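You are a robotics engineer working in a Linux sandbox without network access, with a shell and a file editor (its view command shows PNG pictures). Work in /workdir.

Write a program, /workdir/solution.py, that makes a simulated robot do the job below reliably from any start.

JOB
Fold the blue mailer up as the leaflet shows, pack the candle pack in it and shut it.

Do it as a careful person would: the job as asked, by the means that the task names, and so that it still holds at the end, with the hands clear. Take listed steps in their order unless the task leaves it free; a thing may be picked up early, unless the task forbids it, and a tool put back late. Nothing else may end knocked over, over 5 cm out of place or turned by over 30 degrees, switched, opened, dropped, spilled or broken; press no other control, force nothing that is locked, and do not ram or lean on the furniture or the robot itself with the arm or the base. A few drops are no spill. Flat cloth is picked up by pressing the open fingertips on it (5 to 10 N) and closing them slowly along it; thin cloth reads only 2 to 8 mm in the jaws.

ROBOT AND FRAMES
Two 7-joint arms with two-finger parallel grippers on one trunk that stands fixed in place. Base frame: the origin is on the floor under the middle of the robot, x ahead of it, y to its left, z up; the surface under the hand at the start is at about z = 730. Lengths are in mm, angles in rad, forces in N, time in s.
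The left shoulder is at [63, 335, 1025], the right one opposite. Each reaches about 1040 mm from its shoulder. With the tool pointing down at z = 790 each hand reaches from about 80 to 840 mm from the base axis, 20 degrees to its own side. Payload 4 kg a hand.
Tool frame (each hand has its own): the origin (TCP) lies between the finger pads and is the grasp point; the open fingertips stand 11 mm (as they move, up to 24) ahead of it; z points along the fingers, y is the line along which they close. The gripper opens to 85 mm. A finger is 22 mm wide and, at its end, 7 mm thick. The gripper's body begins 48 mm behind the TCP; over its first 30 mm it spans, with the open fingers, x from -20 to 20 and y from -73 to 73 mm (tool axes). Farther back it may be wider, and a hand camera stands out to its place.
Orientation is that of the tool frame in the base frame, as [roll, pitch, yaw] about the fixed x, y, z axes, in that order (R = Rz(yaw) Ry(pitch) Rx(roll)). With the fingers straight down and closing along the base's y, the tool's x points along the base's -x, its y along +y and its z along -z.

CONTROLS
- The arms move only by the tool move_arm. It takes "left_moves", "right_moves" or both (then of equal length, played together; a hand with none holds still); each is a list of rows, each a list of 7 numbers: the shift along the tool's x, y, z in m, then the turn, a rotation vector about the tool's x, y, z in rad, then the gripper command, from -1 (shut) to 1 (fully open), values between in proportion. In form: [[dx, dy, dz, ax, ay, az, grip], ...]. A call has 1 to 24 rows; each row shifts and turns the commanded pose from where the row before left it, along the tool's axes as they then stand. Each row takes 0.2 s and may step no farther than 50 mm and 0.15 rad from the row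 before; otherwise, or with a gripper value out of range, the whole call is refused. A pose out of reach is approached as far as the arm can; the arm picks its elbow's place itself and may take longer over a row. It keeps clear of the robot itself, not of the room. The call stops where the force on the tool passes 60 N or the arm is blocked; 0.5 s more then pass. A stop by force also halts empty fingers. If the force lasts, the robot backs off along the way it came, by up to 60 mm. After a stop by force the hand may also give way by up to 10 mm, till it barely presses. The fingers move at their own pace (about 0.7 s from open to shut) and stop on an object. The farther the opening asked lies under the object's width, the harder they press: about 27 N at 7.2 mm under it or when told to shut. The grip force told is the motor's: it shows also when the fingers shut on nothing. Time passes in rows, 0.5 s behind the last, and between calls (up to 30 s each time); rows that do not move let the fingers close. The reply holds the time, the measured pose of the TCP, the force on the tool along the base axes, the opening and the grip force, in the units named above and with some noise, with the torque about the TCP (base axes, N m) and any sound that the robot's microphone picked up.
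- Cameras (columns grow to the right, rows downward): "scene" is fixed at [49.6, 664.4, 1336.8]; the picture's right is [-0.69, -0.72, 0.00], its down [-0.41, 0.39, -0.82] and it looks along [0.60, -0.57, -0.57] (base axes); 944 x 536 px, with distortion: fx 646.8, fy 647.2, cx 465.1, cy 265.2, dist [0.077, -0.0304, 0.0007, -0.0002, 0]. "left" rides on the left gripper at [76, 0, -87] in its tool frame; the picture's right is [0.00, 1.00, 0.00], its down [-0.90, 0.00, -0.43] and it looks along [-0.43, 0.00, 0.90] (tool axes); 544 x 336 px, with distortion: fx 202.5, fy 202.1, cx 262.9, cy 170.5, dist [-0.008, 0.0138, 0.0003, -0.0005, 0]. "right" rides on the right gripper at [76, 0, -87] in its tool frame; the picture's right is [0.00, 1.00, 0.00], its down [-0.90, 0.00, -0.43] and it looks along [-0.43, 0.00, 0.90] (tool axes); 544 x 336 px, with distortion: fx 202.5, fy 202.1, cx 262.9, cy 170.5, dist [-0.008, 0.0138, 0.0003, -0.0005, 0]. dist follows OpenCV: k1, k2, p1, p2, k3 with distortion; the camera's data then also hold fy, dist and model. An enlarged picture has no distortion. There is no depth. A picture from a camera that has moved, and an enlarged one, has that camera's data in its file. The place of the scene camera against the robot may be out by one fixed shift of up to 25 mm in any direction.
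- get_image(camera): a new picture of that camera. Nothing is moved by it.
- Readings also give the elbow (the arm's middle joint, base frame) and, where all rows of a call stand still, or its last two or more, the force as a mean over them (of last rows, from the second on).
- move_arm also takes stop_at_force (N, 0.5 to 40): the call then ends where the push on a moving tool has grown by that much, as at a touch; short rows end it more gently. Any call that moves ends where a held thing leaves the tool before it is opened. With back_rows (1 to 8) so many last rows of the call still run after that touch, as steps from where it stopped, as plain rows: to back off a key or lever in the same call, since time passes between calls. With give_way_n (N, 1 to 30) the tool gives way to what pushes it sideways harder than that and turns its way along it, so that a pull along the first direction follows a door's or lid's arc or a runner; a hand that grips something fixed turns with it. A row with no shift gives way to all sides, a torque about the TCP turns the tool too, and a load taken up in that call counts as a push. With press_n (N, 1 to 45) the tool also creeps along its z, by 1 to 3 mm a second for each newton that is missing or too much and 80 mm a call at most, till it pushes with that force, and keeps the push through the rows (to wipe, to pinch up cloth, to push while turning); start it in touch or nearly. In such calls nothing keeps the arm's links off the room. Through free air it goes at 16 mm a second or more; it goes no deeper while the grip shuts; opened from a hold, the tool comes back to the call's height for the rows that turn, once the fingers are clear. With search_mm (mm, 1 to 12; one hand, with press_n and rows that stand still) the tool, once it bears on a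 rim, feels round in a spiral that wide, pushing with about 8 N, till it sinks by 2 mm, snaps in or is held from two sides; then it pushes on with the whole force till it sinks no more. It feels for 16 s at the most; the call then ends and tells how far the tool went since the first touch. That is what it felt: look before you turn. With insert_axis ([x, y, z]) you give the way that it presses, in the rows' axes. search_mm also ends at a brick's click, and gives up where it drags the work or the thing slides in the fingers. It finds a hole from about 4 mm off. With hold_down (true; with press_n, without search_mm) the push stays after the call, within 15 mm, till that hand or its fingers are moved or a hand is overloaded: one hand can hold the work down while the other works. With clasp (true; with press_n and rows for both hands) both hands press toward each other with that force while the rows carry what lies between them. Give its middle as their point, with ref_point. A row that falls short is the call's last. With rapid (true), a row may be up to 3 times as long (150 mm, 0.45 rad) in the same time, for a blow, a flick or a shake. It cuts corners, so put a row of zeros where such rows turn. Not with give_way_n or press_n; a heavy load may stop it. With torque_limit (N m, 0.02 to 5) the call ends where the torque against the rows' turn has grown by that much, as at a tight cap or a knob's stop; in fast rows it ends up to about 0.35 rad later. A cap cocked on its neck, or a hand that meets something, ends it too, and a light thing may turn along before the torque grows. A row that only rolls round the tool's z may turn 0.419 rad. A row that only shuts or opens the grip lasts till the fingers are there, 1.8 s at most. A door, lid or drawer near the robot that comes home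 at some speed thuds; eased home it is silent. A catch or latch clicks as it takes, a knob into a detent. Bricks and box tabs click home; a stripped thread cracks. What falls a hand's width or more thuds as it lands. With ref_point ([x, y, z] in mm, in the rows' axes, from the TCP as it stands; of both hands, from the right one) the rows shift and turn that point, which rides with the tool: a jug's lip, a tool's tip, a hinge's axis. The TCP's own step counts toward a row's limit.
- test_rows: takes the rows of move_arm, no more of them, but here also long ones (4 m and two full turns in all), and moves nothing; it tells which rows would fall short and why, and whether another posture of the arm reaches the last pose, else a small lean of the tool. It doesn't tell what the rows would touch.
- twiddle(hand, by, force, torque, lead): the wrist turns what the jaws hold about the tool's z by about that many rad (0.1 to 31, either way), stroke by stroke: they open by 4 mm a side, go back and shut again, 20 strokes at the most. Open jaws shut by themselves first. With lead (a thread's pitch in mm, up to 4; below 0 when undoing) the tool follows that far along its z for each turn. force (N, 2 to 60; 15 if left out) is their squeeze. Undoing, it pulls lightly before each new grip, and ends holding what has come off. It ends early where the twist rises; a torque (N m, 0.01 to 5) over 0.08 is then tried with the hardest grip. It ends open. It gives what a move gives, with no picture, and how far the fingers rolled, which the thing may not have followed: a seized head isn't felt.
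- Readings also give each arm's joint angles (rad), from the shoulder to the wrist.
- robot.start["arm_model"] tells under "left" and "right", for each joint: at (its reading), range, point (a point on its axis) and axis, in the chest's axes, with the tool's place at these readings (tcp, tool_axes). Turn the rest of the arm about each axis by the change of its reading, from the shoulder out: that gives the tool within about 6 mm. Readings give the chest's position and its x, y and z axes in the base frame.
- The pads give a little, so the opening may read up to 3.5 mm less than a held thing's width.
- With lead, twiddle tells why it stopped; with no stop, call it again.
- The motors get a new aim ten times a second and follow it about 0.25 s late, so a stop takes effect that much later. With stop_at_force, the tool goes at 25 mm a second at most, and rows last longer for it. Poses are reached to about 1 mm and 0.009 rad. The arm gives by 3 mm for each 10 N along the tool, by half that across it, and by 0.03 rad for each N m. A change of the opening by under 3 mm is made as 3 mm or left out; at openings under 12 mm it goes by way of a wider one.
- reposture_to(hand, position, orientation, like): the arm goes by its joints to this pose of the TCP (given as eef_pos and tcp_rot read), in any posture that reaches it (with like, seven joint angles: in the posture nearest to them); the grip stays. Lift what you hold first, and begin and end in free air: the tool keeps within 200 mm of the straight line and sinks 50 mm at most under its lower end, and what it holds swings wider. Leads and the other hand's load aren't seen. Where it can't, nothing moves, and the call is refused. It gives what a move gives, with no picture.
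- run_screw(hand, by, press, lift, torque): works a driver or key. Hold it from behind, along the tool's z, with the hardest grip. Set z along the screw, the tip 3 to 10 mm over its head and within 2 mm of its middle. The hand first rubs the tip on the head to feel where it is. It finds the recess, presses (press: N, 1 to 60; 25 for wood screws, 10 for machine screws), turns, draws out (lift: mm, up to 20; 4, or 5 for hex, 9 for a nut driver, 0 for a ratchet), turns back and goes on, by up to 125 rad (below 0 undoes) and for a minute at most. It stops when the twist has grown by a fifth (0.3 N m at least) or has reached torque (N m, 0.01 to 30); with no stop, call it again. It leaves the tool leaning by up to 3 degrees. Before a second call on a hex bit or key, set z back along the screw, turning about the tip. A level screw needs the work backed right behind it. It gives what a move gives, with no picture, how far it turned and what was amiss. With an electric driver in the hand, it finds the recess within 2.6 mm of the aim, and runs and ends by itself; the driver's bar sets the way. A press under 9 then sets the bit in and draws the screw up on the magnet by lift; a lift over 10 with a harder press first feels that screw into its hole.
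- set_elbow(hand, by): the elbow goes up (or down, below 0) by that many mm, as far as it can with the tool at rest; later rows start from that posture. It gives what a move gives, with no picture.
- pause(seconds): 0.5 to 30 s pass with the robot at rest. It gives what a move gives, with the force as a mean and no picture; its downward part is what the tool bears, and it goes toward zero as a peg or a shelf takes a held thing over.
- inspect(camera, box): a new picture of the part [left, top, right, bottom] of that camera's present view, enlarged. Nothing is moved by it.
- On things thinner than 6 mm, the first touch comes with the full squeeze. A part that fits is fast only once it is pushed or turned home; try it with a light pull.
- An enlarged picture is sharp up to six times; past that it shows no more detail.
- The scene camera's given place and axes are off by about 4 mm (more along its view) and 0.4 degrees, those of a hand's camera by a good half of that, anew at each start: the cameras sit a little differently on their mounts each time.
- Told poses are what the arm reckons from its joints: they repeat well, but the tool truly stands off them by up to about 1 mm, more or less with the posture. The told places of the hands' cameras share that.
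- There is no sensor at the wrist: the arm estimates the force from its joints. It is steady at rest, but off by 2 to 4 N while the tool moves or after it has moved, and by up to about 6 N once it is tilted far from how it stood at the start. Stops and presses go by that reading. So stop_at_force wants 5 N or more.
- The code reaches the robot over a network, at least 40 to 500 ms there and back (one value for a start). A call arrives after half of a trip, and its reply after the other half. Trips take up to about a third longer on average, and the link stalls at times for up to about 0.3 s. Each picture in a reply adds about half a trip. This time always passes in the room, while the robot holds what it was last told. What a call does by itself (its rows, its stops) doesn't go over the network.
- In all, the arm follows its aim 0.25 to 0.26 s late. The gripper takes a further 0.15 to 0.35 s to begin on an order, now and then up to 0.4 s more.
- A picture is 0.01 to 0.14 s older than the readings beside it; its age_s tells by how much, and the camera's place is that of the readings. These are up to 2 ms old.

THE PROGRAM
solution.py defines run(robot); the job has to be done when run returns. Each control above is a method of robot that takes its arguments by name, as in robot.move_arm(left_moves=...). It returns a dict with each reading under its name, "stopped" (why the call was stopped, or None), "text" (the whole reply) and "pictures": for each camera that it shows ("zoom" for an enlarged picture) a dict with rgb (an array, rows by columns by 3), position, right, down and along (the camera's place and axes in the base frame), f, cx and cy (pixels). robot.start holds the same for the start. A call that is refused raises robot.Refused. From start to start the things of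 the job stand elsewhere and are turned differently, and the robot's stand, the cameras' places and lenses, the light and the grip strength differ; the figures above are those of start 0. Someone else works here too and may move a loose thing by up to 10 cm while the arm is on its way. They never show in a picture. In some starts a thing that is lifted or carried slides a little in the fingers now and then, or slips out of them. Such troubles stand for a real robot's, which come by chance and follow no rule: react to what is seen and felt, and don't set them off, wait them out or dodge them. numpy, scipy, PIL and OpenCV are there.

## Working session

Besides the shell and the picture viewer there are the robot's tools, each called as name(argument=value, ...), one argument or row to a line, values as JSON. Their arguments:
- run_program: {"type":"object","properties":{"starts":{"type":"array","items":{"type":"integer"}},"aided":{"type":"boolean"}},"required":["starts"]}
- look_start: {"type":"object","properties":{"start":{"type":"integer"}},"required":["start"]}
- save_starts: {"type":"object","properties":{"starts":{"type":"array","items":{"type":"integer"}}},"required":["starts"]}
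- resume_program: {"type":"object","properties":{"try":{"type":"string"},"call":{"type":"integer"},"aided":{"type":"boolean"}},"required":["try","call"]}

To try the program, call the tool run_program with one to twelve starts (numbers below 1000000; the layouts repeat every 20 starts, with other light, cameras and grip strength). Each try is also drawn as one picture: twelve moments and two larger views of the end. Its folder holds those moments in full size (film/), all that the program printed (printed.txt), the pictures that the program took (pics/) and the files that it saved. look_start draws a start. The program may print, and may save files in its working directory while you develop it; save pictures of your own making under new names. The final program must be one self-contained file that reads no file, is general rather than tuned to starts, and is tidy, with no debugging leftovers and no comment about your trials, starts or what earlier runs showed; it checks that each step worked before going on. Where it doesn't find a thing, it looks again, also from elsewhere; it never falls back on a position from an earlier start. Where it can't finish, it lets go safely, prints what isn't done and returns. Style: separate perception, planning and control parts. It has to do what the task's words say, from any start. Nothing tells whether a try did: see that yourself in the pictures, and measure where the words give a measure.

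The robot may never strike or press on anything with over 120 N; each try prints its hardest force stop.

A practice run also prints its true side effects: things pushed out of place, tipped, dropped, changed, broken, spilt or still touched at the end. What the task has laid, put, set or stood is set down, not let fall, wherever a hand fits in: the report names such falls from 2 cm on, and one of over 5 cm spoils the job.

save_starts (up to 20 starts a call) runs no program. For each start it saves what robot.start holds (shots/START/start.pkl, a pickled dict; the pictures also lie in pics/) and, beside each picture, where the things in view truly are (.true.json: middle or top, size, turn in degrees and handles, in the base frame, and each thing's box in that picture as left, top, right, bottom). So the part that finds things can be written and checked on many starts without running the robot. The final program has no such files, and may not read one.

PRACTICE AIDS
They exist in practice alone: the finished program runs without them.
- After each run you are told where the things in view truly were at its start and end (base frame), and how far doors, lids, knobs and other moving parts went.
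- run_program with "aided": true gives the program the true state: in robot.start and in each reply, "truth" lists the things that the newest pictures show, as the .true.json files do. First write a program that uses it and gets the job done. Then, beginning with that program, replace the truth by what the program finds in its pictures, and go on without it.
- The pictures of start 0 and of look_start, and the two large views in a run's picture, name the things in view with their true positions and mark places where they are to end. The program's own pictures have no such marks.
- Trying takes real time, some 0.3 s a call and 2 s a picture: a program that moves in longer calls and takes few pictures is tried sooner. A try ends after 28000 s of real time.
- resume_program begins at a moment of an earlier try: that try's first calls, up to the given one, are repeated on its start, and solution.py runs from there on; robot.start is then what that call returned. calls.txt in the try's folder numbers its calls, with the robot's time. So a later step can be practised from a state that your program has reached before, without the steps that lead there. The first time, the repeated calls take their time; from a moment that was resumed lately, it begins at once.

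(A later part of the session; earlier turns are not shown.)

```bash
cd /workdir && cat src/4_control.py src/5_job.py
```

```text
# ================================================================ control: the arms

class Arms:
    """Turns fingertip poses into rows for move_arm and keeps track of the commanded poses."""

    def __init__(self, robot):
        self.robot = robot
        self.reading = robot.start
        self.aim = {}
        self.clicked = False
        for hand in HANDS:
            wrist = np.degrees(self.reading[hand + '_joint angles'][6])
            self.adopt(hand, SIGN[hand] * (wrist + 28), float(np.clip(self.opening(hand), 0, OPEN)))

    def opening(self, hand):
        return self.reading[hand + '_opening']

    def force(self, hand):
        return np.array(self.reading[hand + '_ft_force'])

    def pinches_card(self, hand):
        return self.aim[hand].opening == 0 and 0.5 * CARD < self.opening(hand) < 2.5 * CARD

    def adopt(self, hand, azimuth, opening):
        """Takes the measured pose as the commanded one."""
        axes = Rotation.from_euler('xyz', self.reading[hand + '_tcp_rot']).as_matrix()
        tip = np.array(self.reading[hand + '_eef_pos']) + axes[:, 2] * tip_ahead(opening)
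        self.aim[hand] = Pose(tip, tool_turn(axes, azimuth), opening)

    @staticmethod
    def between(a, b, part):
        return Pose(*(p + (q - p) * part for p, q in zip(a, b)))

    @staticmethod
    def row(a, b):
        axes_a, axes_b = tool_axes(a.turn), tool_axes(b.turn)
        shift = b.tip - axes_b[:, 2] * tip_ahead(b.opening) - a.tip + axes_a[:, 2] * tip_ahead(a.opening)
        turn = Rotation.from_matrix(axes_a.T @ axes_b).as_rotvec()
        return [*map(float, axes_a.T @ shift / 1000), *map(float, turn), float(b.opening / OPEN * 2 - 1)]

    def row_count(self, a, b, step):
        sixths = np.array([self.row(self.between(a, b, k / 6), self.between(a, b, (k + 1) / 6)) for k in range(6)])
        shift = 6000 * np.linalg.norm(sixths[:, :3], axis=1).max()
        turn = 6 * np.linalg.norm(sixths[:, 3:6], axis=1).max()
        only_rolls = shift < 1e-6 and np.abs(sixths[:, 3:5]).max() < 1e-9
        rows = max(shift / step, turn / (0.4 if only_rolls else 0.14), abs(b.opening - a.opening) / 30, 1)
        return int(np.ceil(rows - 1e-6))

    def move(self, paths, step=45, touch=None):
        """Plays the hands' lists of poses together, in rows of at most `step` mm; with `touch`, only up to a push
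        of that many newtons."""
        tracks = {hand: [self.aim[hand]] for hand in paths}
        for k in range(max(map(len, paths.values()))):
            goals = {hand: path[min(k, len(path) - 1)] for hand, path in paths.items()}
            count = max(self.row_count(tracks[hand][-1], goals[hand], step) for hand in paths)
            for hand, track in tracks.items():
                track += [self.between(track[-1], goals[hand], (i + 1) / count) for i in range(count)]
        for first in range(0, len(track) - 1, 24):
            parts = {hand: track[first:first + 25] for hand, track in tracks.items()}
            rows = {hand + '_moves': list(map(self.row, part, part[1:])) for hand, part in parts.items()}
            self.reading = self.robot.move_arm(**rows, **({'stop_at_force': touch} if touch else {}))
            self.clicked |= 'click' in self.reading['text']
            self.aim.update({hand: part[-1] for hand, part in parts.items()})
            stop = self.reading['stopped'] or ('out of reach' if 'out of reach' in self.reading['text'] else None)
            if not stop:
                continue
            number = re.search(r'in row (\d+)', stop)
            reached = min(first + (int(number.group(1)) if number else 24), len(track) - 1)
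            for hand, track in tracks.items():
                self.adopt(hand, track[reached].turn[0], track[reached].opening)
            if 'left the tool' in stop:
                rest = {hand: track[reached + 1:] or track[-1:] for hand, track in tracks.items()}
                return self.move(rest, step, touch)
            if touch and number:
                return
            raise Failed(stop)

    def roll(self, hand, azimuth):
        """Turns a hand about its own axis."""
        aim = self.aim[hand]
        self.move({hand: [aim._replace(turn=vec(azimuth, *aim.turn[1:]))]})

    def posture(self, hand, pose, elbow):
        """Goes to a pose with the wrist bent the natural way and the elbow out, at the given height."""
        axes, opening = tool_axes(pose.turn), self.aim[hand].opening
        like = np.radians([-12, 50, -65, 95, 35, 68, SIGN[hand] * pose.turn[0] - 45])
        self.reading = self.robot.reposture_to(
            hand=hand, position=(pose.tip - axes[:, 2] * tip_ahead(opening)).tolist(),
            orientation=Rotation.from_matrix(axes).as_euler('xyz').tolist(), like=like.tolist())
        rise = elbow - self.reading[hand + '_elbow'][2]
        if abs(rise) > 15:
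            self.reading = self.robot.set_elbow(hand=hand, by=float(rise))
        self.adopt(hand, pose.turn[0], opening)

    def bear(self, hand, force):
        """Shifts the aim of a hand that presses on something until it feels the given force."""
        for _ in range(3):
            miss = self.force(hand) - force
            if np.linalg.norm(miss) > 4:
                self.move({hand: [self.aim[hand]._replace(tip=self.aim[hand].tip + miss * vec(.45, .5, .6))]}, 6)

    def wait(self, seconds):
        self.reading = self.robot.pause(seconds=seconds)


# ================================================================ control: the job

class Job:
    """Runs the steps in the leaflet's order. Each looks first, checks its result and is repeated if it failed."""

    TRIES = 4

    def __init__(self, robot):
        self.robot, self.arms, self.eyes = robot, Arms(robot), Eyes(robot)
        self.box = Frame(450, 50, -90)
        self.folds = dict.fromkeys(PANELS, 0.0)
        self.home = self.span = self.pack = self.holder = None
        self.tries = 0

    def steps(self):
        return [('find the mailer and the candle pack', self.survey),
                ('raise the back wall', self.raise_back),
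                ('raise the front wall', self.raise_front),
                ('turn in the right ears', partial(self.turn_ears, 'right')),
                ('turn in the left ears', partial(self.turn_ears, 'left')),
                ('roll in the left side', partial(self.roll_side, 'left')),
                ('roll in the right side', partial(self.roll_side, 'right')),
                ('put the candle pack in', self.put_pack),
                ('fold the tuck flap', self.crease_flap),
                ('fold the wings and shut the lid', self.shut_lid)]

    def run(self, first=0):
        steps = self.steps()[first:]
        for index, (name, step) in enumerate(steps):
            for self.tries in range(self.TRIES):
                try:
                    step()
                    break
                except (Failed, self.robot.Refused) as trouble:
                    print(f'Could not {name}: {trouble}')
                    self.let_go()
            else:
                print('Not done:', '; '.join(name for name, _ in steps[index:]))
                return
        print('The mailer is folded, packed and shut.')

    # ---------------------------------------------------------------- moving and looking

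    def go(self, step=45, touch=None, **paths):
        self.arms.move({hand: [way if isinstance(way, Pose) else self.box.pose(hand, way)
                               for way in (path if isinstance(path, list) else [path])]
                        for hand, path in paths.items()}, step, touch)

    def do(self, hand, path, step=45):
        self.go(step, **{hand: path})

    def both(self, path, step=45):
        self.go(step, left=path, right=path)

    def roll(self, hand, azimuth):
        self.arms.roll(hand, self.box.pose(hand, VIEW._replace(azimuth=azimuth)).turn[0])

    def stand_by(self, hand, elbow, way=VIEW):
        """Brings a free hand to where it sees the mailer, in a posture that suits the work ahead."""
        self.arms.posture(hand, Frame(self.box.x, self.box.y, -90).pose(hand, way), elbow)

    def let_go(self):
        """Opens the hands, draws them back and lifts them clear."""
        self.holder = None
        for hand in HANDS:
            aim = self.arms.aim[hand]
            loose = aim._replace(opening=min(max(aim.opening, self.arms.opening(hand) + 16), OPEN))
            back = loose._replace(tip=loose.tip - 60 * tool_axes(loose.turn)[:, 2])
            high = Pose(vec(*back.tip[:2], TABLE + 240), vec(back.turn[0], 0, 0), back.opening)
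            for path in ([loose] * 4 + [back], [high]) if aim.tip[2] < TABLE + 180 else ():
                try:
                    self.do(hand, path, 30)
                except Failed as trouble:
                    print(f'The {hand} hand was held up while leaving: {trouble}')

    def look(self):
        """Measures the mailer's place and folds; returns how far it is from where it was expected."""
        expected = self.box
        self.box, self.folds = self.eyes.mailer(self.box, self.folds)
        return self.box.gap(expected)

    def confirm(self):
        """A last look before a hand touches."""
        self.require(self.look() < 6, 'the mailer has moved')

    @staticmethod
    def require(condition, trouble):
        if not condition:
            raise Failed(trouble)

    def pinch(self, hand, way, what):
        self.do(hand, [way] * 3, 15)
        self.require(self.arms.pinches_card(hand), f'{what} is not between the fingers')

    def hold_front(self, hand):
        """Has this hand pinch the front wall; the other one lets go of it afterwards."""
        if self.holder == hand and self.arms.pinches_card(hand):
            return
        self.stand_by(hand, ELBOW['hold'])
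        self.look()
        self.do(hand, drawn_back(front_grip(30), 60)._replace(opening=30))
        self.confirm()
        self.do(hand, front_grip(30), 30)
        self.pinch(hand, front_grip(), 'the front wall')
        self.release_front()
        self.holder = hand

    def release_front(self):
        if self.holder:
            self.do(self.holder, [front_grip(0, 36)] + [front_grip(24, 36)] * 3
                    + [drawn_back(front_grip(24, 36), 60), VIEW], 30)
        self.holder = None

    def regrip_front(self):
        """Sets the holding hand anew where the mailer has shifted in it."""
        loose = self.box.pose(self.holder, front_grip(24))
        self.do(self.holder, [front_grip()] + [loose] * 3)
        self.look()
        self.do(self.holder, front_grip(24))
        self.pinch(self.holder, front_grip(), 'the front wall')

    # ---------------------------------------------------------------- the steps

    def survey(self):
        self.box = Frame(450, (50, -80, 180, 50)[self.tries], -90)
        high = VIEW._replace(z=240)
        for hand in HANDS:
            self.stand_by(hand, ELBOW['survey'], high)
        self.both(high)
        blank = self.eyes.blank()
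        self.box = Frame(*blank.world((0, 40, 0))[:2], -90)
        pictures = []
        for way in (Way(140, -40, 170, 250, 12, 20), Way(140, 40, 170, 110, 12, -20), high):
            self.both(way)
            pictures += self.eyes.pictures()
        self.box = self.home = self.eyes.calibrate(pictures, blank)
        self.span = self.eyes.table_span(pictures, self.box)
        self.pack = self.eyes.pack(pictures)

    def raise_back(self):
        """Stands a back ear up and uses it as a handle: to slide the blank into place and to overfold the wall."""
        for hand in HANDS:
            self.stand_by(hand, ELBOW['back ' + hand])
        self.look()
        route = sliding_route(self.box, folding_place(self.home, self.span, self.pack), self.span, self.pack)
        if self.folds['back'] < 20:
            self.lift_ear()
        else:
            grip = ear_grip(self.folds['back'], self.folds['left back ear'], 34)
            self.do('left', [drawn_back(grip, 70), grip], 30)
            self.pinch('left', grip._replace(opening=0), 'the back ear')
        self.do('left', [ear_grip(wall) for wall in np.linspace(self.folds['back'], 48, 7)[1:]])
        self.do('left', [place.pose('left', ear_grip(48)) for place in route], 20)
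        self.require(self.arms.pinches_card('left'), 'the back ear slipped out')
        self.box = route[-1]
        self.do('left', [ear_grip(wall) for wall in range(56, 137, 8)])
        self.do('left', [ear_grip(wall) for wall in (143, 150, 152)])
        self.require(self.arms.pinches_card('left'), 'the back ear slipped out')
        self.arms.wait(30)
        self.do('left', [ear_grip(*s) for s in ((143, -22), (130, -12), (115, 0), (100, 8), (92, 10))])
        self.do('left', [ear_grip(92, 10, 30)] * 3)
        self.go(left=[drawn_back(ear_grip(92, 10, 30), 70), VIEW], right=VIEW)
        self.folds.update({'back': 86, 'left back ear': 5, 'right back ear': -12})
        self.look()
        self.require(self.folds['back'] > 74, 'it does not stay up')

    def lift_ear(self):
        toward = np.clip(-128 - self.box.yaw, -110, -10)
        hold = Way(30, 25, -5, toward + 220, 38, toward)
        press, crack, stand = edge_lift(92.4, 53.1, 4.5 + 0.7 * self.tries)
        self.go(left=ear_pad(155, 60), right=hold._replace(z=50))
        self.confirm()
        self.do('right', hold, 15)
        self.confirm()
        self.do('left', [ear_pad(*p) for p in press], 20)
        self.do('left', [ear_pad(*p) for p in crack], 8)
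        self.do('left', [ear_pad(*p) for p in stand], 8)
        self.do('left', ear_grip(0, 90, OPEN, 40), 15)
        self.pinch('left', ear_grip(0), 'the back ear')
        self.do('right', [drawn_back(hold, 40), Frame(self.box.x, self.box.y, -90).pose('right', VIEW)])

    def raise_front(self):
        """Presses the base down, lifts the wall by its edge, overfolds it and keeps hold of it."""
        self.stand_by('left', ELBOW['front left'])
        self.stand_by('right', ELBOW['front right'], VIEW._replace(azimuth=270))
        self.look()
        hold = Way(15, 18, 16, 270, 37, -7)
        press, crack, stand = edge_lift(56.5, 54.5, 6 + 0.7 * self.tries)
        self.go(left=front_pad(122, 70), right=drawn_back(hold, 100))
        self.confirm()
        self.do('right', hold)
        self.do('right', hold._replace(u=18, y=13, z=-13), 12)
        self.arms.bear('right', rot(Z, self.box.yaw) @ vec(0, 5, 42))
        self.confirm()
        self.do('left', [front_pad(*p) for p in press], 20)
        self.do('left', [front_pad(*p) for p in crack], 8)
        self.do('left', [front_pad(*p, tilt) for p, tilt in zip(stand, (0, 0, 0, 0, -6, -12))], 8)
        self.do('left', [front_push(85)] * 3)
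        self.do('left', [front_push(wall) for wall in range(100, 161, 10)], 12)
        self.arms.wait(15)
        self.do('left', [front_push(wall) for wall in range(150, 79, -10)], 15)
        self.do('left', front_grip(30))
        self.pinch('left', front_grip(), 'the front wall')
        self.holder = 'left'
        self.folds.update({'front': 90, 'left front ear': -25, 'right front ear': -25})
        self.do('right', [hold, drawn_back(hold, 100), VIEW._replace(azimuth=270)])

    def turn_ears(self, hand):
        """Pushes each ear nearly flat against its wall, so that it springs back to a right angle."""
        self.hold_front(OTHER[hand])
        for end in ('back', 'front'):
            if self.folds[f'{hand} {end} ear'] < 70:
                self.stand_by(hand, ELBOW[end + ' ear'])
                self.look()
                first = ear_push(end, -40)
                self.do(hand, [drawn_back(first, 75), first])
                self.do(hand, [ear_push(end, ear) for ear in np.linspace(-20, 167, 13)], 15)
                self.arms.wait(2)
                self.do(hand, [ear_push(end, ear) for ear in np.linspace(150, 70, 5)], 20)
                self.do(hand, [drawn_back(ear_push(end, 70), 80), VIEW])
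                self.folds[f'{hand} {end} ear'] = 85
        self.look()
        self.require(min(self.folds[f'{hand} {end} ear'] for end in ('back', 'front')) >= 70, 'an ear stands out')

    def roll_side(self, hand):
        holder = OTHER[hand]
        self.hold_front(holder)
        self.stand_by(hand, ELBOW['side'], VIEW._replace(azimuth=270))
        self.look()
        self.do(holder, front_grip(0, 25), 8)
        if self.folds[hand + ' outer'] < 25:
            self.crease_side(hand)
        if self.folds[holder + ' inner'] < 60:
            self.straighten_back(hand)
        self.stand_by(hand, ELBOW['roll'], VIEW._replace(azimuth=270))
        self.look()
        self.tuck_side(hand)
        self.do(holder, front_grip(0, 31), 8)
        self.folds.update({f'{hand} {part}': 90 for part in ('outer', 'top', 'inner', 'front ear', 'back ear')})
        self.folds.update(back=90, front=90)
        self.look()
        self.require(self.arms.clicked, 'the tabs did not click')

    def crease_side(self, hand):
        """Tips the mailer to get a finger under the side, pulls the side upright and creases its top inward."""
        holder = OTHER[hand]
        self.do(hand, side_pad(235, 130, 0))
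        for _ in range(3):
            tipped = turned(front_grip(0, 36), vec(95.6, 0, 0), rot(Y, 5))
            self.go(**{hand: side_pad(225, 45, 30), holder: tipped})
            self.do(hand, [side_pad(218, 12, 30), side_pad(199, 10, 30)], 20)
            self.do(holder, [front_grip(), front_grip(0, 25)], 10)
            self.do(hand, [side_scoop(18), side_grip(15, 60, 40)], 15)
            self.do(hand, [side_grip(15, 60)] * 3)
            if self.arms.pinches_card(hand):
                break
            self.do(hand, side_pad(235, 130, 0))
            self.regrip_front()
        self.require(self.arms.pinches_card(hand), 'the side is not between the fingers')
        self.do(hand, [side_grip(*s) for s in ((25, 60), (35, 62), (50, 70), (70, 85), (88, 103))], 15)
        self.require(self.arms.pinches_card(hand), 'the side slipped out')
        self.do(hand, [side_crease(88, 103)] * 2)
        self.do(hand, [side_crease(91, total) for total in range(110, 211, 20)], 12)
        self.do(hand, [side_crease(*s) for s in ((88, 185), (78, 160), (65, 135, 5), (52, 112, 15), (38, 88, 30))], 15)
        self.do(hand, [side_crease(38, 88, 30)._replace(z=125), VIEW._replace(azimuth=270)])
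        self.folds.update({hand + ' outer': 43, hand + ' top': 40, hand + ' inner': 12})

    def straighten_back(self, hand):
        """Nudges the open lid forward, so that the back wall stands upright and its ears clear the side."""
        def behind(u, y, z):
            return Way(u, y, z, 270, 0, 0, 40)

        self.do(hand, [behind(120, 0, 235), behind(45, 170, 235), behind(45, 170, 185)])
        self.do(hand, behind(45, 35, 188), 25)
        self.do(hand, behind(45, 110, 188), 12)
        self.do(hand, [behind(45, 110, 240), behind(180, 0, 240)])
        self.folds['back'] = 88

    def tuck_side(self, hand):
        """Rolls the inner wall over and down between the fingers, squeezes it and presses its tabs home."""
        self.arms.clicked = False
        self.do(hand, [side_pad(200, 125, 30), side_push(44, 60, 42, 40)])
        self.do(hand, side_push(44, 90, 42, 27), 20)
        self.do(hand, [side_push(*s) for s in ((50, 112, 42, 27), (58, 128, 42, 28), (70, 152, 40))], 12)
        self.do(hand, [side_push(80, 170, 32), side_push(88, 185, 22)], 12)
        self.do(hand, [side_pad(97.8, 38, 10), side_pad(97.8, 24, 0), side_pad(97.8, 8, 0)], 8)
        self.do(hand, [side_pad(97.3, 8, 0, 28)] * 2)
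        self.do(hand, [side_pad(92.3, 8, 0, 0)] * 4)
        self.do(hand, [side_pad(92.3, 8, 0, 0)] + [side_pad(106, 8, 0, 28)] * 3)
        self.do(hand, [side_pad(106, 72, 0, 28), side_pad(86, 72, 0, 0, 0), side_pad(86, 64, 0, 0, 0)])
        self.do(hand, side_pad(86, 44, 0, 0, 0), 4)
        self.do(hand, [side_pad(86, 100, 0, 0), VIEW._replace(azimuth=270)])

    def put_pack(self):
        self.release_front()
        for hand in HANDS:
            self.stand_by(hand, ELBOW['pack'])
        self.look()
        self.take_pack()
        here = self.box.local(self.arms.aim['right'].tip)
        beside = Way(max(here[0], 235), min(here[1], -10), 50, self.arms.aim['right'].turn[0] - self.box.yaw, 0, 0)
        self.do('right', [beside._replace(y=here[1]), beside, over_base(-25, 55)._replace(u=200)], 30)
        self.do('right', [over_base(-25, 100)._replace(u=190), over_base(-20, 100)], 30)
        self.require(self.arms.opening('right') > 45, 'it slipped out')
        self.confirm()
        shift = self.box.local(self.eyes.pack(self.eyes.pictures(), 86).world((0, 0, 0)))[0]
        self.do('right', over_base(-8, 80)._replace(u=-shift), 30)
        self.go(12, 9, right=over_base(-5, 17)._replace(u=-shift))
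        rest = over_base(-5, self.box.local(self.arms.aim['right'].tip)[2] + 6, 64)._replace(u=-shift)
        self.do('right', [rest] * 3)
        self.do('right', [rest._replace(y=-8, z=70), rest._replace(y=-25, z=130), VIEW], 30)
        self.look()
        self.pack = self.eyes.pack(self.eyes.pictures(), CARD)
        self.require(abs(self.box.local(self.pack.world((0, 0, 0)))[0]) < 6, 'it is not in the middle')

    def take_pack(self):
        def above(z, opening):
            yaw = self.box.yaw + (self.pack.yaw - self.box.yaw + 90) % 180 - 90
            return self.pack._replace(yaw=yaw).pose('right', Way(0, 0, z, 180, 0, 0, opening))

        self.pack = self.eyes.pack(self.eyes.pictures())
        self.do('right', above(190, 80))
        for _ in range(4):
            expected = self.pack
            self.do('right', above(65, 80))
            self.pack = self.eyes.pack(self.eyes.pictures())
            if np.hypot(self.pack.x - expected.x, self.pack.y - expected.y) < 8:
                break
        self.do('right', [above(50, 80), above(25, 80)] + [above(14, 0)] * 4)
        self.require(self.arms.opening('right') > 45, 'it is not between the fingers')
        self.do('right', above(45, 0), 15)

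    def crease_flap(self):
        """Slides the mailer to where it is shut and bends the tuck flap, which springs most of the way back."""
        self.hold_front('left')
        self.box = closing_place(self.home, self.span)
        self.do('left', front_grip(), 15)
        self.stand_by('right', ELBOW['flap'])
        if self.look() > 3:
            self.regrip_front()
        self.do('left', front_grip(0, 28), 8)
        near = flap_grip(0, self.folds['flap'], 40)
        self.do('right', [drawn_back(near, 70)._replace(u=170), drawn_back(near, 70), near])
        self.pinch('right', near._replace(opening=0), 'the flap')
        self.do('right', [flap_grip(-flap / 9, flap) for flap in (15, 30, 45, 60, 78)])
        self.require(self.arms.pinches_card('right'), 'the flap slipped out')
        self.do('right', [flap_grip(0, flap) for flap in (55, 35, 20)])
        off = flap_grip(0, 24, 30)
        self.do('right', [off] * 3 + [drawn_back(off, 60), VIEW._replace(z=240)])
        self.release_front()
        self.folds['flap'] = 30

    def shut_lid(self):
        for hand in HANDS:
            self.stand_by(hand, ELBOW['wings'], VIEW._replace(z=220))
        self.look()
        self.enter_wings()
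        self.enter_flap()
        self.do('right', [lid_push(84), lid_push(90), lid_push(90, 11)], 8)
        self.arms.wait(8)
        self.do('right', [lid_push(90, -30), VIEW._replace(azimuth=270)], 20)
        self.folds.update(lid=90, flap=90)
        for hand in HANDS:
            self.stand_by(hand, ELBOW['end'])
        self.look()
        self.require(self.folds['lid'] > 85 and self.folds['flap'] > 70, 'the lid is not down')

    def enter_wings(self):
        """Each hand folds a wing; together they swing the lid until the wings are between the side walls."""
        near = wing_grip(self.folds['lid'], self.folds['left wing'], 30)
        self.both(drawn_back(near, 70), 30)
        self.confirm()
        self.both([near] + [near._replace(opening=0)] * 3, 30)
        self.require(all(map(self.arms.pinches_card, HANDS)), 'a wing is not between the fingers')
        self.both([wing_grip(0, wing) for wing in (24, 48, 72, 96)])
        self.both([lowered(wing_grip(lid, 95), 3) for lid in (10, 20, 28)])
        self.both([lowered(wing_grip(lid, 95), 4) for lid in (36, 42, 46)])
        self.require(all(map(self.arms.pinches_card, HANDS)), 'a wing slipped out')
        self.folds.update({'lid': 45, 'flap': 35, 'left wing': 88, 'right wing': 88})

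    def enter_flap(self):
        """The left hand folds the flap in behind the front wall while the right one keeps the mailer from sliding."""
        loose = wing_grip(46, 92, 14)
        leave = [lowered(wing_grip(46, 94), 1)] + [loose] * 3 + [drawn_back(loose, 45)]
        self.do('left', leave + [Way(130, -70, 195, 60, 25, -30, 30)], 30)
        self.do('left', [drawn_back(flap_push(47, 33), 50), flap_push(47, 33)], 25)
        self.do('right', leave + [Way(170, -60, 170, 90, 28, -10, 26)], 30)
        self.roll('right', 180)
        self.look()
        self.roll('right', 270)
        self.do('right', [backstop(150, 70, 130), backstop(60, 95, 70), backstop(0, 85, 38), backstop(-12, 70.5, 34)], 30)
        self.do('left', [flap_push(*s) for s in ((50, 45), (52, 60), (54, 75), (56, 90), (58, 106))], 6)
        self.do('left', [astride(-48, 74), astride(-49, 68), astride(-50, 62)], 4)
        self.do('right', [backstop(-12, 85, 38), backstop(60, 95, 80), lid_push(66, -30), lid_push(68)], 30)
        self.do('right', lid_push(77), 8)
        self.do('left', [astride(-58, 66, 80)] * 2 + [astride(-58, 130, 80), VIEW._replace(azimuth=0, lean=10)], 30)


ELBOW = dict.fromkeys(('survey', 'back left', 'back right', 'front left', 'front right', 'hold', 'back ear', 'front ear',
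                       'side', 'roll', 'pack', 'flap', 'wings', 'end'), 1250)


def run(robot):
    Job(robot).run()
```

```bash
cd /workdir && cat dev/kinrun.py dev/fake.py dev/ctl.py dev/kin.py dev/mk.sh dev/last.sh dev/dbg.py dev/off.py dev/sheet.py
```

```text
"""runs the job on the kinematic fake for the 20 layouts"""
import sys,types,glob,inspect; sys.path.insert(0,'/workdir/dev')
from fake import *
import fake
np.set_printoptions(precision=0,suppress=True,linewidth=170)
L=pickle.load(open('/workdir/dev/layouts.pkl','rb'))
def load():
    g={};src=''.join(open(f).read() for f in sorted(glob.glob('/workdir/src/*.py')));open('/tmp/all.py','w').write(src);exec(compile(src,'/tmp/all.py','exec'),g);return g
def set_elbow(s,hand,by):
    q=s.q[hand];x,R,J,P=fkj(hand,q);goal=P[3][2]+by/1000
    for i in range(150):
        _,_,J,P=fkj(hand,q);n=np.linalg.svd(J)[2][-1];d=(fkj(hand,q+1e-3*n)[3][3][2]-P[3][2])*1e3;e=goal-P[3][2]
        if abs(e)<.002 or abs(d)<.02: break
        q=step(hand,q+n*np.clip(e/d,-.08,.08),x,R,np.ones(7),it=2)
    s.q[hand]=q;s.t+=2;return s.read()
Fake.set_elbow=set_elbow
_mv=Fake.move_arm
def move_arm(s,**k):
    fr=[f for f in inspect.stack(0) if f.filename=='/tmp/all.py' and f.function not in('move','go','do','both','roll','pinch','bear','run')][0]
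    s.tag=f'{fr.function}:{fr.lineno}';r=_mv(s,**k);r['text']='click';return r
Fake.move_arm=move_arm
def make(g,n):
    F=g['Frame'];m,p,leg=L[n]
    class Eyes:
        def __init__(s,r): pass
        def blank(s): return F(*m)
        def pictures(s): return []
        def calibrate(s,*a): return F(*m)
        def table_span(s,*a): return leg[0]-212,leg[0]+242
        def pack(s,pics,z=0): return F(*p) if z==0 else j.box
        def mailer(s,box,folds,*a): return box,folds
    g['Eyes']=Eyes;f=Fake(n);j=g['Job'](f);j.require=lambda *a:None;j.arms.bear=lambda *a:None
    return f,j
def faults(f):
    out={}
    for tag,h,T,gap in f.rec:
        sg=1 if h=='left' else -1;m=np.abs(T).max(0)
        for k,v in (('q6-',5-T[:,5].min()),('q6+',m[5]-110),('q5',m[4]-140),('q7',m[6]-165),('q4+',m[3]-140),('q4-',22-T[:,3].min()),('q2',m[1]-112),('elz',930-T[:,9].min()),('ely',40-(sg*T[:,8]).min()),('miss',m[10]-1),('gap',100-gap)):
            if v>0: out[tag,h[0],k]=max(out.get((tag,h[0],k),0),v)
    return out
if __name__=='__main__':
    import collections
    g=load();A=collections.defaultdict(list)
    for n in map(int,sys.argv[1:]) if sys.argv[1:] else range(20):
        f,j=make(g,n);j.run();print(n,'t=%.0f'%f.t,'calls',len(f.rec),end=' ')
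        for k,v in faults(f).items(): A[k].append(f'{n}:{v:.0f}')
    for k,v in sorted(A.items(),key=lambda t:int(t[0][0].split(':')[1])): print(*k,' '.join(v))
"""kinematic stand-in for the robot"""
import sys; sys.path.insert(0,'/workdir/dev')
from ctl import *
from scipy.optimize import least_squares
CH=np.array([0,0,1025.])
def segdist(a,b,c,d):
    p=a+(b-a)*np.linspace(0,1,8)[:,None];q=c+(d-c)*np.linspace(0,1,8)[:,None];return np.linalg.norm(p[:,None]-q,axis=2).min()
class Fake:
    class Refused(Exception): pass
    def __init__(s,start=0):
        st=pickle.load(open(f'/workdir/shots/{start}/start.pkl','rb'));s.q={h:np.array(st[h+'_joint angles']) for h in('left','right')};s.w={'left':85,'right':85}
        s.t=0;s.tag='';s.job=None;s.rec=[];s.start=dict(st,**s.read());s.trace=[]
    def read(s):
        r=dict(stopped=None,text='',time=s.t)
        for h,q in s.q.items():
            x,R,_,P=fkj(h,q);r.update({h+'_eef_pos':x*1000+CH,h+'_tcp_rot':Ro.from_matrix(R).as_euler('xyz'),h+'_ft_force':[0,0,0],h+'_torque':[0,0,0],h+'_opening':max(s.w[h],3.3),h+'_joint angles':q.copy(),h+'_elbow':P[3]*1000+CH})
        return r
    def move_arm(s,left_moves=None,right_moves=None,**k):
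        M={h:m for h,m in(('left',left_moves),('right',right_moves)) if m};n=len(next(iter(M.values())));T={h:[] for h in M};gap=1e9
        for i in range(n):
            for h,m in M.items():
                r=np.array(m[i]);assert np.linalg.norm(r[:3])<=.0501 and (np.linalg.norm(r[3:6])<=.1501 or np.linalg.norm(r[3:5])<1e-6),r
                x,R,_,_=fkj(h,s.q[h]);want=x+R@r[:3];s.q[h]=play(h,s.q[h],[r]);s.w[h]=(r[6]+1)*42.5;x,_,_,P=fkj(h,s.q[h]);T[h].append(np.r_[np.degrees(s.q[h]),P[3]*1000+CH,1000*np.linalg.norm(x-want),P[5]*1000+CH])
            A=[np.vstack([P[[1,3,5]],x-.1*R[:,2]]) for x,R,_,P in(fkj(h,s.q[h]) for h in('left','right'))]
            gap=min(gap,1000*min(segdist(*A[0][i:i+2],*A[1][j:j+2]) for i in range(3) for j in range(3)))
        s.t+=.2*n+.6
        for h in M: s.rec.append((s.tag,h,np.array(T[h]),gap))
        return s.read()
    def pause(s,seconds): s.t+=seconds;return s.read()
    def reposture_to(s,hand,position,orientation,like):
        like=np.array(like);R=Ro.from_euler('xyz',orientation).as_matrix();p=(np.array(position)-CH)/1000
        def f(q):
            x,B,_,_=fkj(hand,q);return np.r_[1000*(x-p),300*logrot(B@R.T),.5*(q-like)]
        s.q[hand]=least_squares(f,like).x;s.t+=8;return s.read()
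def report(f,every=False):
    for tag,h,T,gap in f.rec:
        sg=1 if h=='left' else -1;m=np.abs(T).max(0);why=[]
        if T[:,5].min()<8: why.append('q6min %.0f'%T[:,5].min())
        if m[5]>108: why.append('q6 %.0f'%m[5])
        if m[4]>140: why.append('q5 %.0f'%m[4])
        if m[6]>160: why.append('q7 %.0f'%m[6])
        if m[3]>138: why.append('q4 %.0f'%m[3])
        if T[:,3].min()<25: why.append('q4min %.0f'%T[:,3].min())
        if m[1]>110: why.append('q2 %.0f'%m[1])
        if T[:,9].min()<900: why.append('elbow z %.0f'%T[:,9].min())
        if (sg*T[:,8]).min()<60: why.append('elbow y %.0f'%(sg*T[:,8]).min())
        if m[10]>1: why.append('miss %.0f'%m[10])
        if gap<105: why.append('gap %.0f'%gap)
        if why or every: print(f'  {tag:12s}{h[0]}',T[-1,:7].round().astype(int),*why)
"""model of the arm's own inverse kinematics"""
import numpy as np, pickle, sys
sys.path.insert(0,'/workdir/dev')
import kin
from scipy.spatial.transform import Rotation as Ro
def rod(a,t):
    K=np.array([[0,-a[2],a[1]],[a[2],0,-a[0]],[-a[1],a[0],0]]);return np.eye(3)+np.sin(t)*K+(1-np.cos(t))*K@K
MM={h:dict(p=np.array(m['point'])/1000,a=np.array(m['axis'])/np.linalg.norm(m['axis'],axis=1)[:,None],at=np.array(m['at']),tcp=np.array(m['tcp'])/1000,R=np.array(m['tool_axes']).T,rng=np.array(m['range'])) for h,m in kin.M.items() if h in('left','right')}
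def fkj(h,q):
    m=MM[h];R=np.eye(3);t=np.zeros(3);P=[];A=[]
    for i in range(7):
        p=m['p'][i];Ri=rod(m['a'][i],q[i]-m['at'][i]);P.append(R@p+t);A.append(R@m['a'][i]);t=t+R@(p-Ri@p);R=R@Ri
    x=R@m['tcp']+t;P=np.array(P);A=np.array(A)
    return x,R@m['R'],np.vstack([np.cross(A,x-P).T,A.T]),P
def logrot(R):
    v=np.array([R[2,1]-R[1,2],R[0,2]-R[2,0],R[1,0]-R[0,1]])/2;s=np.linalg.norm(v);return v*(np.arctan2(s,(np.trace(R)-1)/2)/s if s>1e-9 else 1)
def step(h,q,x,R,W,rest=None,k=0,it=3):
    for i in range(it):
        a,B,J,_=fkj(h,q);e=np.r_[x-a,logrot(R@B.T)]
        Jp=(W[:,None]*J.T)@np.linalg.inv((J*W)@J.T+1e-6*np.eye(6));q=q+Jp@e
        if i==0 and k: q=q+(np.eye(7)-Jp@J)@(k*(rest-q))
    return q
def play(h,q,rows,W=np.ones(7),rest=None,k=0,sub=2):
    x,R,_,_=fkj(h,q)
    for r in rows:
        r=np.array(r);x1=x+R@r[:3]
        for s in range(1,sub+1): q=step(h,q,x+(x1-x)*s/sub,R@Ro.from_rotvec(r[3:6]*s/sub).as_matrix(),W,rest,k,2)
        x=x1;R=R@Ro.from_rotvec(r[3:6]).as_matrix()
    return q
def calls(run):
    f=open(f'/workdir/runs/{run}/calls.pkl','rb');out=[]
    while 1:
        try: out.append(pickle.load(f))
        except EOFError: return out
import pickle,numpy as np
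from scipy.spatial.transform import Rotation as Ro
from scipy.optimize import least_squares
_st=pickle.load(open('/workdir/shots/0/start.pkl','rb'))
M=_st['arm_model'];CH=np.array([0,0,1025.])
def fk(h,q,pts=False):
    m=M[h];R=np.eye(3);t=np.zeros(3);P=[]
    for i in range(7):
        p=np.array(m['point'][i]);Ri=Ro.from_rotvec(np.array(m['axis'][i])/np.linalg.norm(m['axis'][i])*(q[i]-m['at'][i])).as_matrix()
        P.append(R@p+t+CH);t=t+R@(p-Ri@p);R=R@Ri
    o=(R@np.array(m['tcp'])+t+CH,R@np.array(m['tool_axes']).T)
    return (*o,np.array(P)) if pts else o
def ik(h,p,R,q0,w=0.3):
    lo,hi=np.array(M[h]['range']).T;q0=np.clip(q0,lo+1e-3,hi-1e-3)
    def f(q):
        a,b=fk(h,q);return np.r_[a-p,200*Ro.from_matrix(b@R.T).as_rotvec(),w*(q-q0)]
    r=least_squares(f,q0,bounds=(lo,hi));return r.x,np.linalg.norm(r.fun[:6])
#!/bin/bash
# usage: mk.sh mechanics.py "python statements of run"
cd /workdir; cat src/a_geometry.py src/c_control.py dev/dbg.py "$1" > solution.py
printf '\n\ndef run(robot):\n    j = Job(Spy(robot))\n    %s\n' "$2" >> solution.py; python3 -c "import solution"; rm -f log.txt calls.pkl; date
#!/bin/bash
# usage: last.sh [n runs]
i=0; rm -f /tmp/last*.jpg
for d in $(ls -d /workdir/runs/* | tail -${1:-1}); do
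echo $d $(date +%T); cat $d/log.txt 2>/dev/null | sed "${Q:-s/ q\[[^]]*\]//g}" | grep -v "inspect t= $" | grep -v "${2:-ZZZZ}"; cat $d/printed.txt | tail -20
python3 - $d $i <<'P'
import sys,glob
from PIL import Image,ImageDraw
d=sys.argv[1];fs=[f for f in sorted(glob.glob(d+'/pics/*.png')) if '/000_' not in f]
if fs:
    fs=fs[-12:];c=2 if len(fs)<=4 else 3;w=1500//c;h=int(w*.6)
    im=Image.new('RGB',(c*w,h*((len(fs)+c-1)//c)))
    for i,f in enumerate(fs):
        a=Image.open(f);k=min(w/a.width,h/a.height);a=a.resize((int(a.width*k),int(a.height*k)),3)
        ImageDraw.Draw(a).text((4,4),f.split('/')[-1],fill=(255,255,0));im.paste(a,((i%c)*w,(i//c)*h))
    im.save(f'/tmp/last{sys.argv[2]}.jpg',quality=88)
P
i=$((i+1)); done


# ================================================================ development only
np.set_printoptions(precision=1, suppress=True, linewidth=160)
import pickle
_LOG = open('log.txt', 'w'); _PK = open('calls.pkl', 'wb')
def log(*a):
    _LOG.write(' '.join(str(x) for x in a) + '\n'); _LOG.flush()
class Spy:
    """wraps the robot: counts calls, logs poses and truth"""
    def __init__(s, robot):
        s._r = robot; s.start = robot.start; s.Refused = robot.Refused; s.n = 0; s.T = {}; s.all = {}; s.job = None; s.tag = ''
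        s.sc = robot.start['pictures'].get('scene'); s.last = robot.start; s.note(robot.start)
    def note(s, r):
        out = []
        for t in r.get('truth', []):
            s.all[t['name']] = t
            if ('mailer' in t['name'] or 'candle' in t['name']) and 'inside' not in t['name']:
                k = ''.join(w[0] if t['name'] != 'blue mailer lid' else w for w in t['name'].replace('blue mailer ', '').split())
                if 'now' in t:
                    v = round(t['now'])
                    if s.T.get(k, 0) != v: out.append(f'{k}={v}')
                else:
                    f = s.job.box if s.job and s.job.box else Frame(0, 0, 0)
                    w = (*t['centre'], t['yaw'], t['tilt']); v = w
                    if s.T.get(k) != v: out.append(f"{k}=({','.join(str(round(x)) for x in f.local(t['centre']))}|{wrap(t['yaw'] - f.yaw):.0f},{t['tilt']:.0f})")
                s.T[k] = v
        return '-> ' + ' '.join(sorted(out)) if out else ''
    def __getattr__(s, name):
        fn = getattr(s._r, name)
        def call(**kw):
            try: r = fn(**kw)
            except s.Refused as e: log('REFUSED', name, e); raise
            s.n += 1
            if name == 'test_rows': return r
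            pickle.dump((name, kw, {k: v for k, v in r.items() if k != 'pictures'}), _PK); _PK.flush()
            s.last = r; ms = []; f = s.job.box if s.job and s.job.box else Frame(0, 0, 0); g = lambda v: ','.join('%.0f' % x for x in v)
            for h in HANDS:
                if h + '_moves' in kw or kw.get('hand') == h or name == 'pause':
                    R = Rotation.from_euler('xyz', r[h + '_tcp_rot']).as_matrix(); w = min(max(r[h + '_opening'], 0), 85)
                    m = vec(SIGN[h], 1, 1)
                    ms.append(f"{h[0].upper()}({g(m * f.local(np.array(r[h + '_eef_pos']) + R[:, 2] * tip_ahead(w)))}) F({g(m * (np.array(r[h + '_ft_force']) @ rot(Z, f.yaw)))})" + (f' w{w:.1f}' if w > .4 else '') + ' q[' + g(np.degrees(r[h + '_joint angles'])) + ']')
            extra = [l[:230] for l in r['text'].split('\n') if not l.startswith(('time', 'left_', 'right_', 'chest', 'left joints', 'right joints'))] if name not in ('get_image', 'inspect') else []
            log(f'[{s.n}] {s.tag or (name if name != "move_arm" else "")} t={r.get("time", "")}', *ms, *extra, s.note(r)); s.tag = ''
            return r
        return call
    def snap(s, at=(0, 0, 40), size=190):
        if s.sc is None: s.sc = s.get_image(camera='scene')['pictures']['scene']
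        c = s.sc; d = s.job.box.world(at) - np.array(c['position']); z = d @ c['along']
        u = c['f'] * (d @ c['right']) / z + c['cx']; v = c['f'] * (d @ c['down']) / z + c['cy']; k = c['f'] * size / z
        s.inspect(camera='scene', box=[int(max(0, u - k)), int(max(0, v - k * .6)), int(min(944, u + k)), int(min(536, v + k * .6))])
    def true_frame(s):
        M = {'back wall': (0, 56.5), 'front wall': (0, -56.5), 'left outer wall': (-95.6, 0), 'right outer wall': (95.6, 0)}
        T = {t['name']: t for t in s.last['truth']}; flat = lambda n: abs(s.all.get('blue mailer ' + n, {}).get('now', 99)) < 2
        for n, k in (('left', -1), ('right', 1)):
            if flat(n + ' outer wall'): M.update({n + ' wall top': (k * 151, 0), n + ' inner wall': (k * 157.6, 0)})
            if flat('front wall'): M[n + ' front ear'] = (k * 92.4, -84.8)
            if flat('back wall'): M.update({n + ' back ear': (k * 92.4, 84.8), n + ' lid wing': (k * 84.6, 164.8), 'lid': (0, 111.6), 'tuck flap': (0, 221.2)})
        b = T.get('blue mailer') or s.all['blue mailer']; A = [(0, 0)]; B = [b['centre'][:2]]
        for n, p in M.items():
            if 'blue mailer ' + n in T: A.append(p); B.append(T['blue mailer ' + n]['pivot'][:2])
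        A = np.array(A, float); B = np.array(B, float); a = A - A.mean(0); c = B - B.mean(0)
        th = np.degrees(np.arctan2((a[:, 0] * c[:, 1] - a[:, 1] * c[:, 0]).sum(), (a * c).sum())) if len(A) > 2 else b['yaw']
        return Frame(*(B.mean(0) - rot(Z, th)[:2, :2] @ A.mean(0)), th)
"""offline access to the mechanics' ways"""
import sys,types,numpy as np
sys.path.insert(0,'/workdir/dev')
import model as M
def load(path='/workdir/dev/m3.py'):
    g={}; exec(open('/workdir/src/a_geometry.py').read()+open('/workdir/src/c_control.py').read()+open(path).read(),g); return types.SimpleNamespace(**g)
def args(w): return (np.array(w[:3],float),M.tool(w.azimuth,w.lean,w.toward),round(float(w.opening)))
def clear(w,A,**k): return M.clear(*args(w),A,**k)
import sys
from PIL import Image,ImageDraw
fs=sys.argv[2:];c=2 if len(fs)<=4 else 3;w=1500//c;h=int(w*.6)
im=Image.new('RGB',(c*w,h*((len(fs)+c-1)//c)))
for i,f in enumerate(fs):
    a=Image.open(f);k=min(w/a.width,h/a.height);a=a.resize((int(a.width*k),int(a.height*k)),3)
    ImageDraw.Draw(a).text((4,4),f.split('/')[-1],fill=(255,255,0));im.paste(a,((i%c)*w,(i//c)*h))
im.save(sys.argv[1],quality=88)
```

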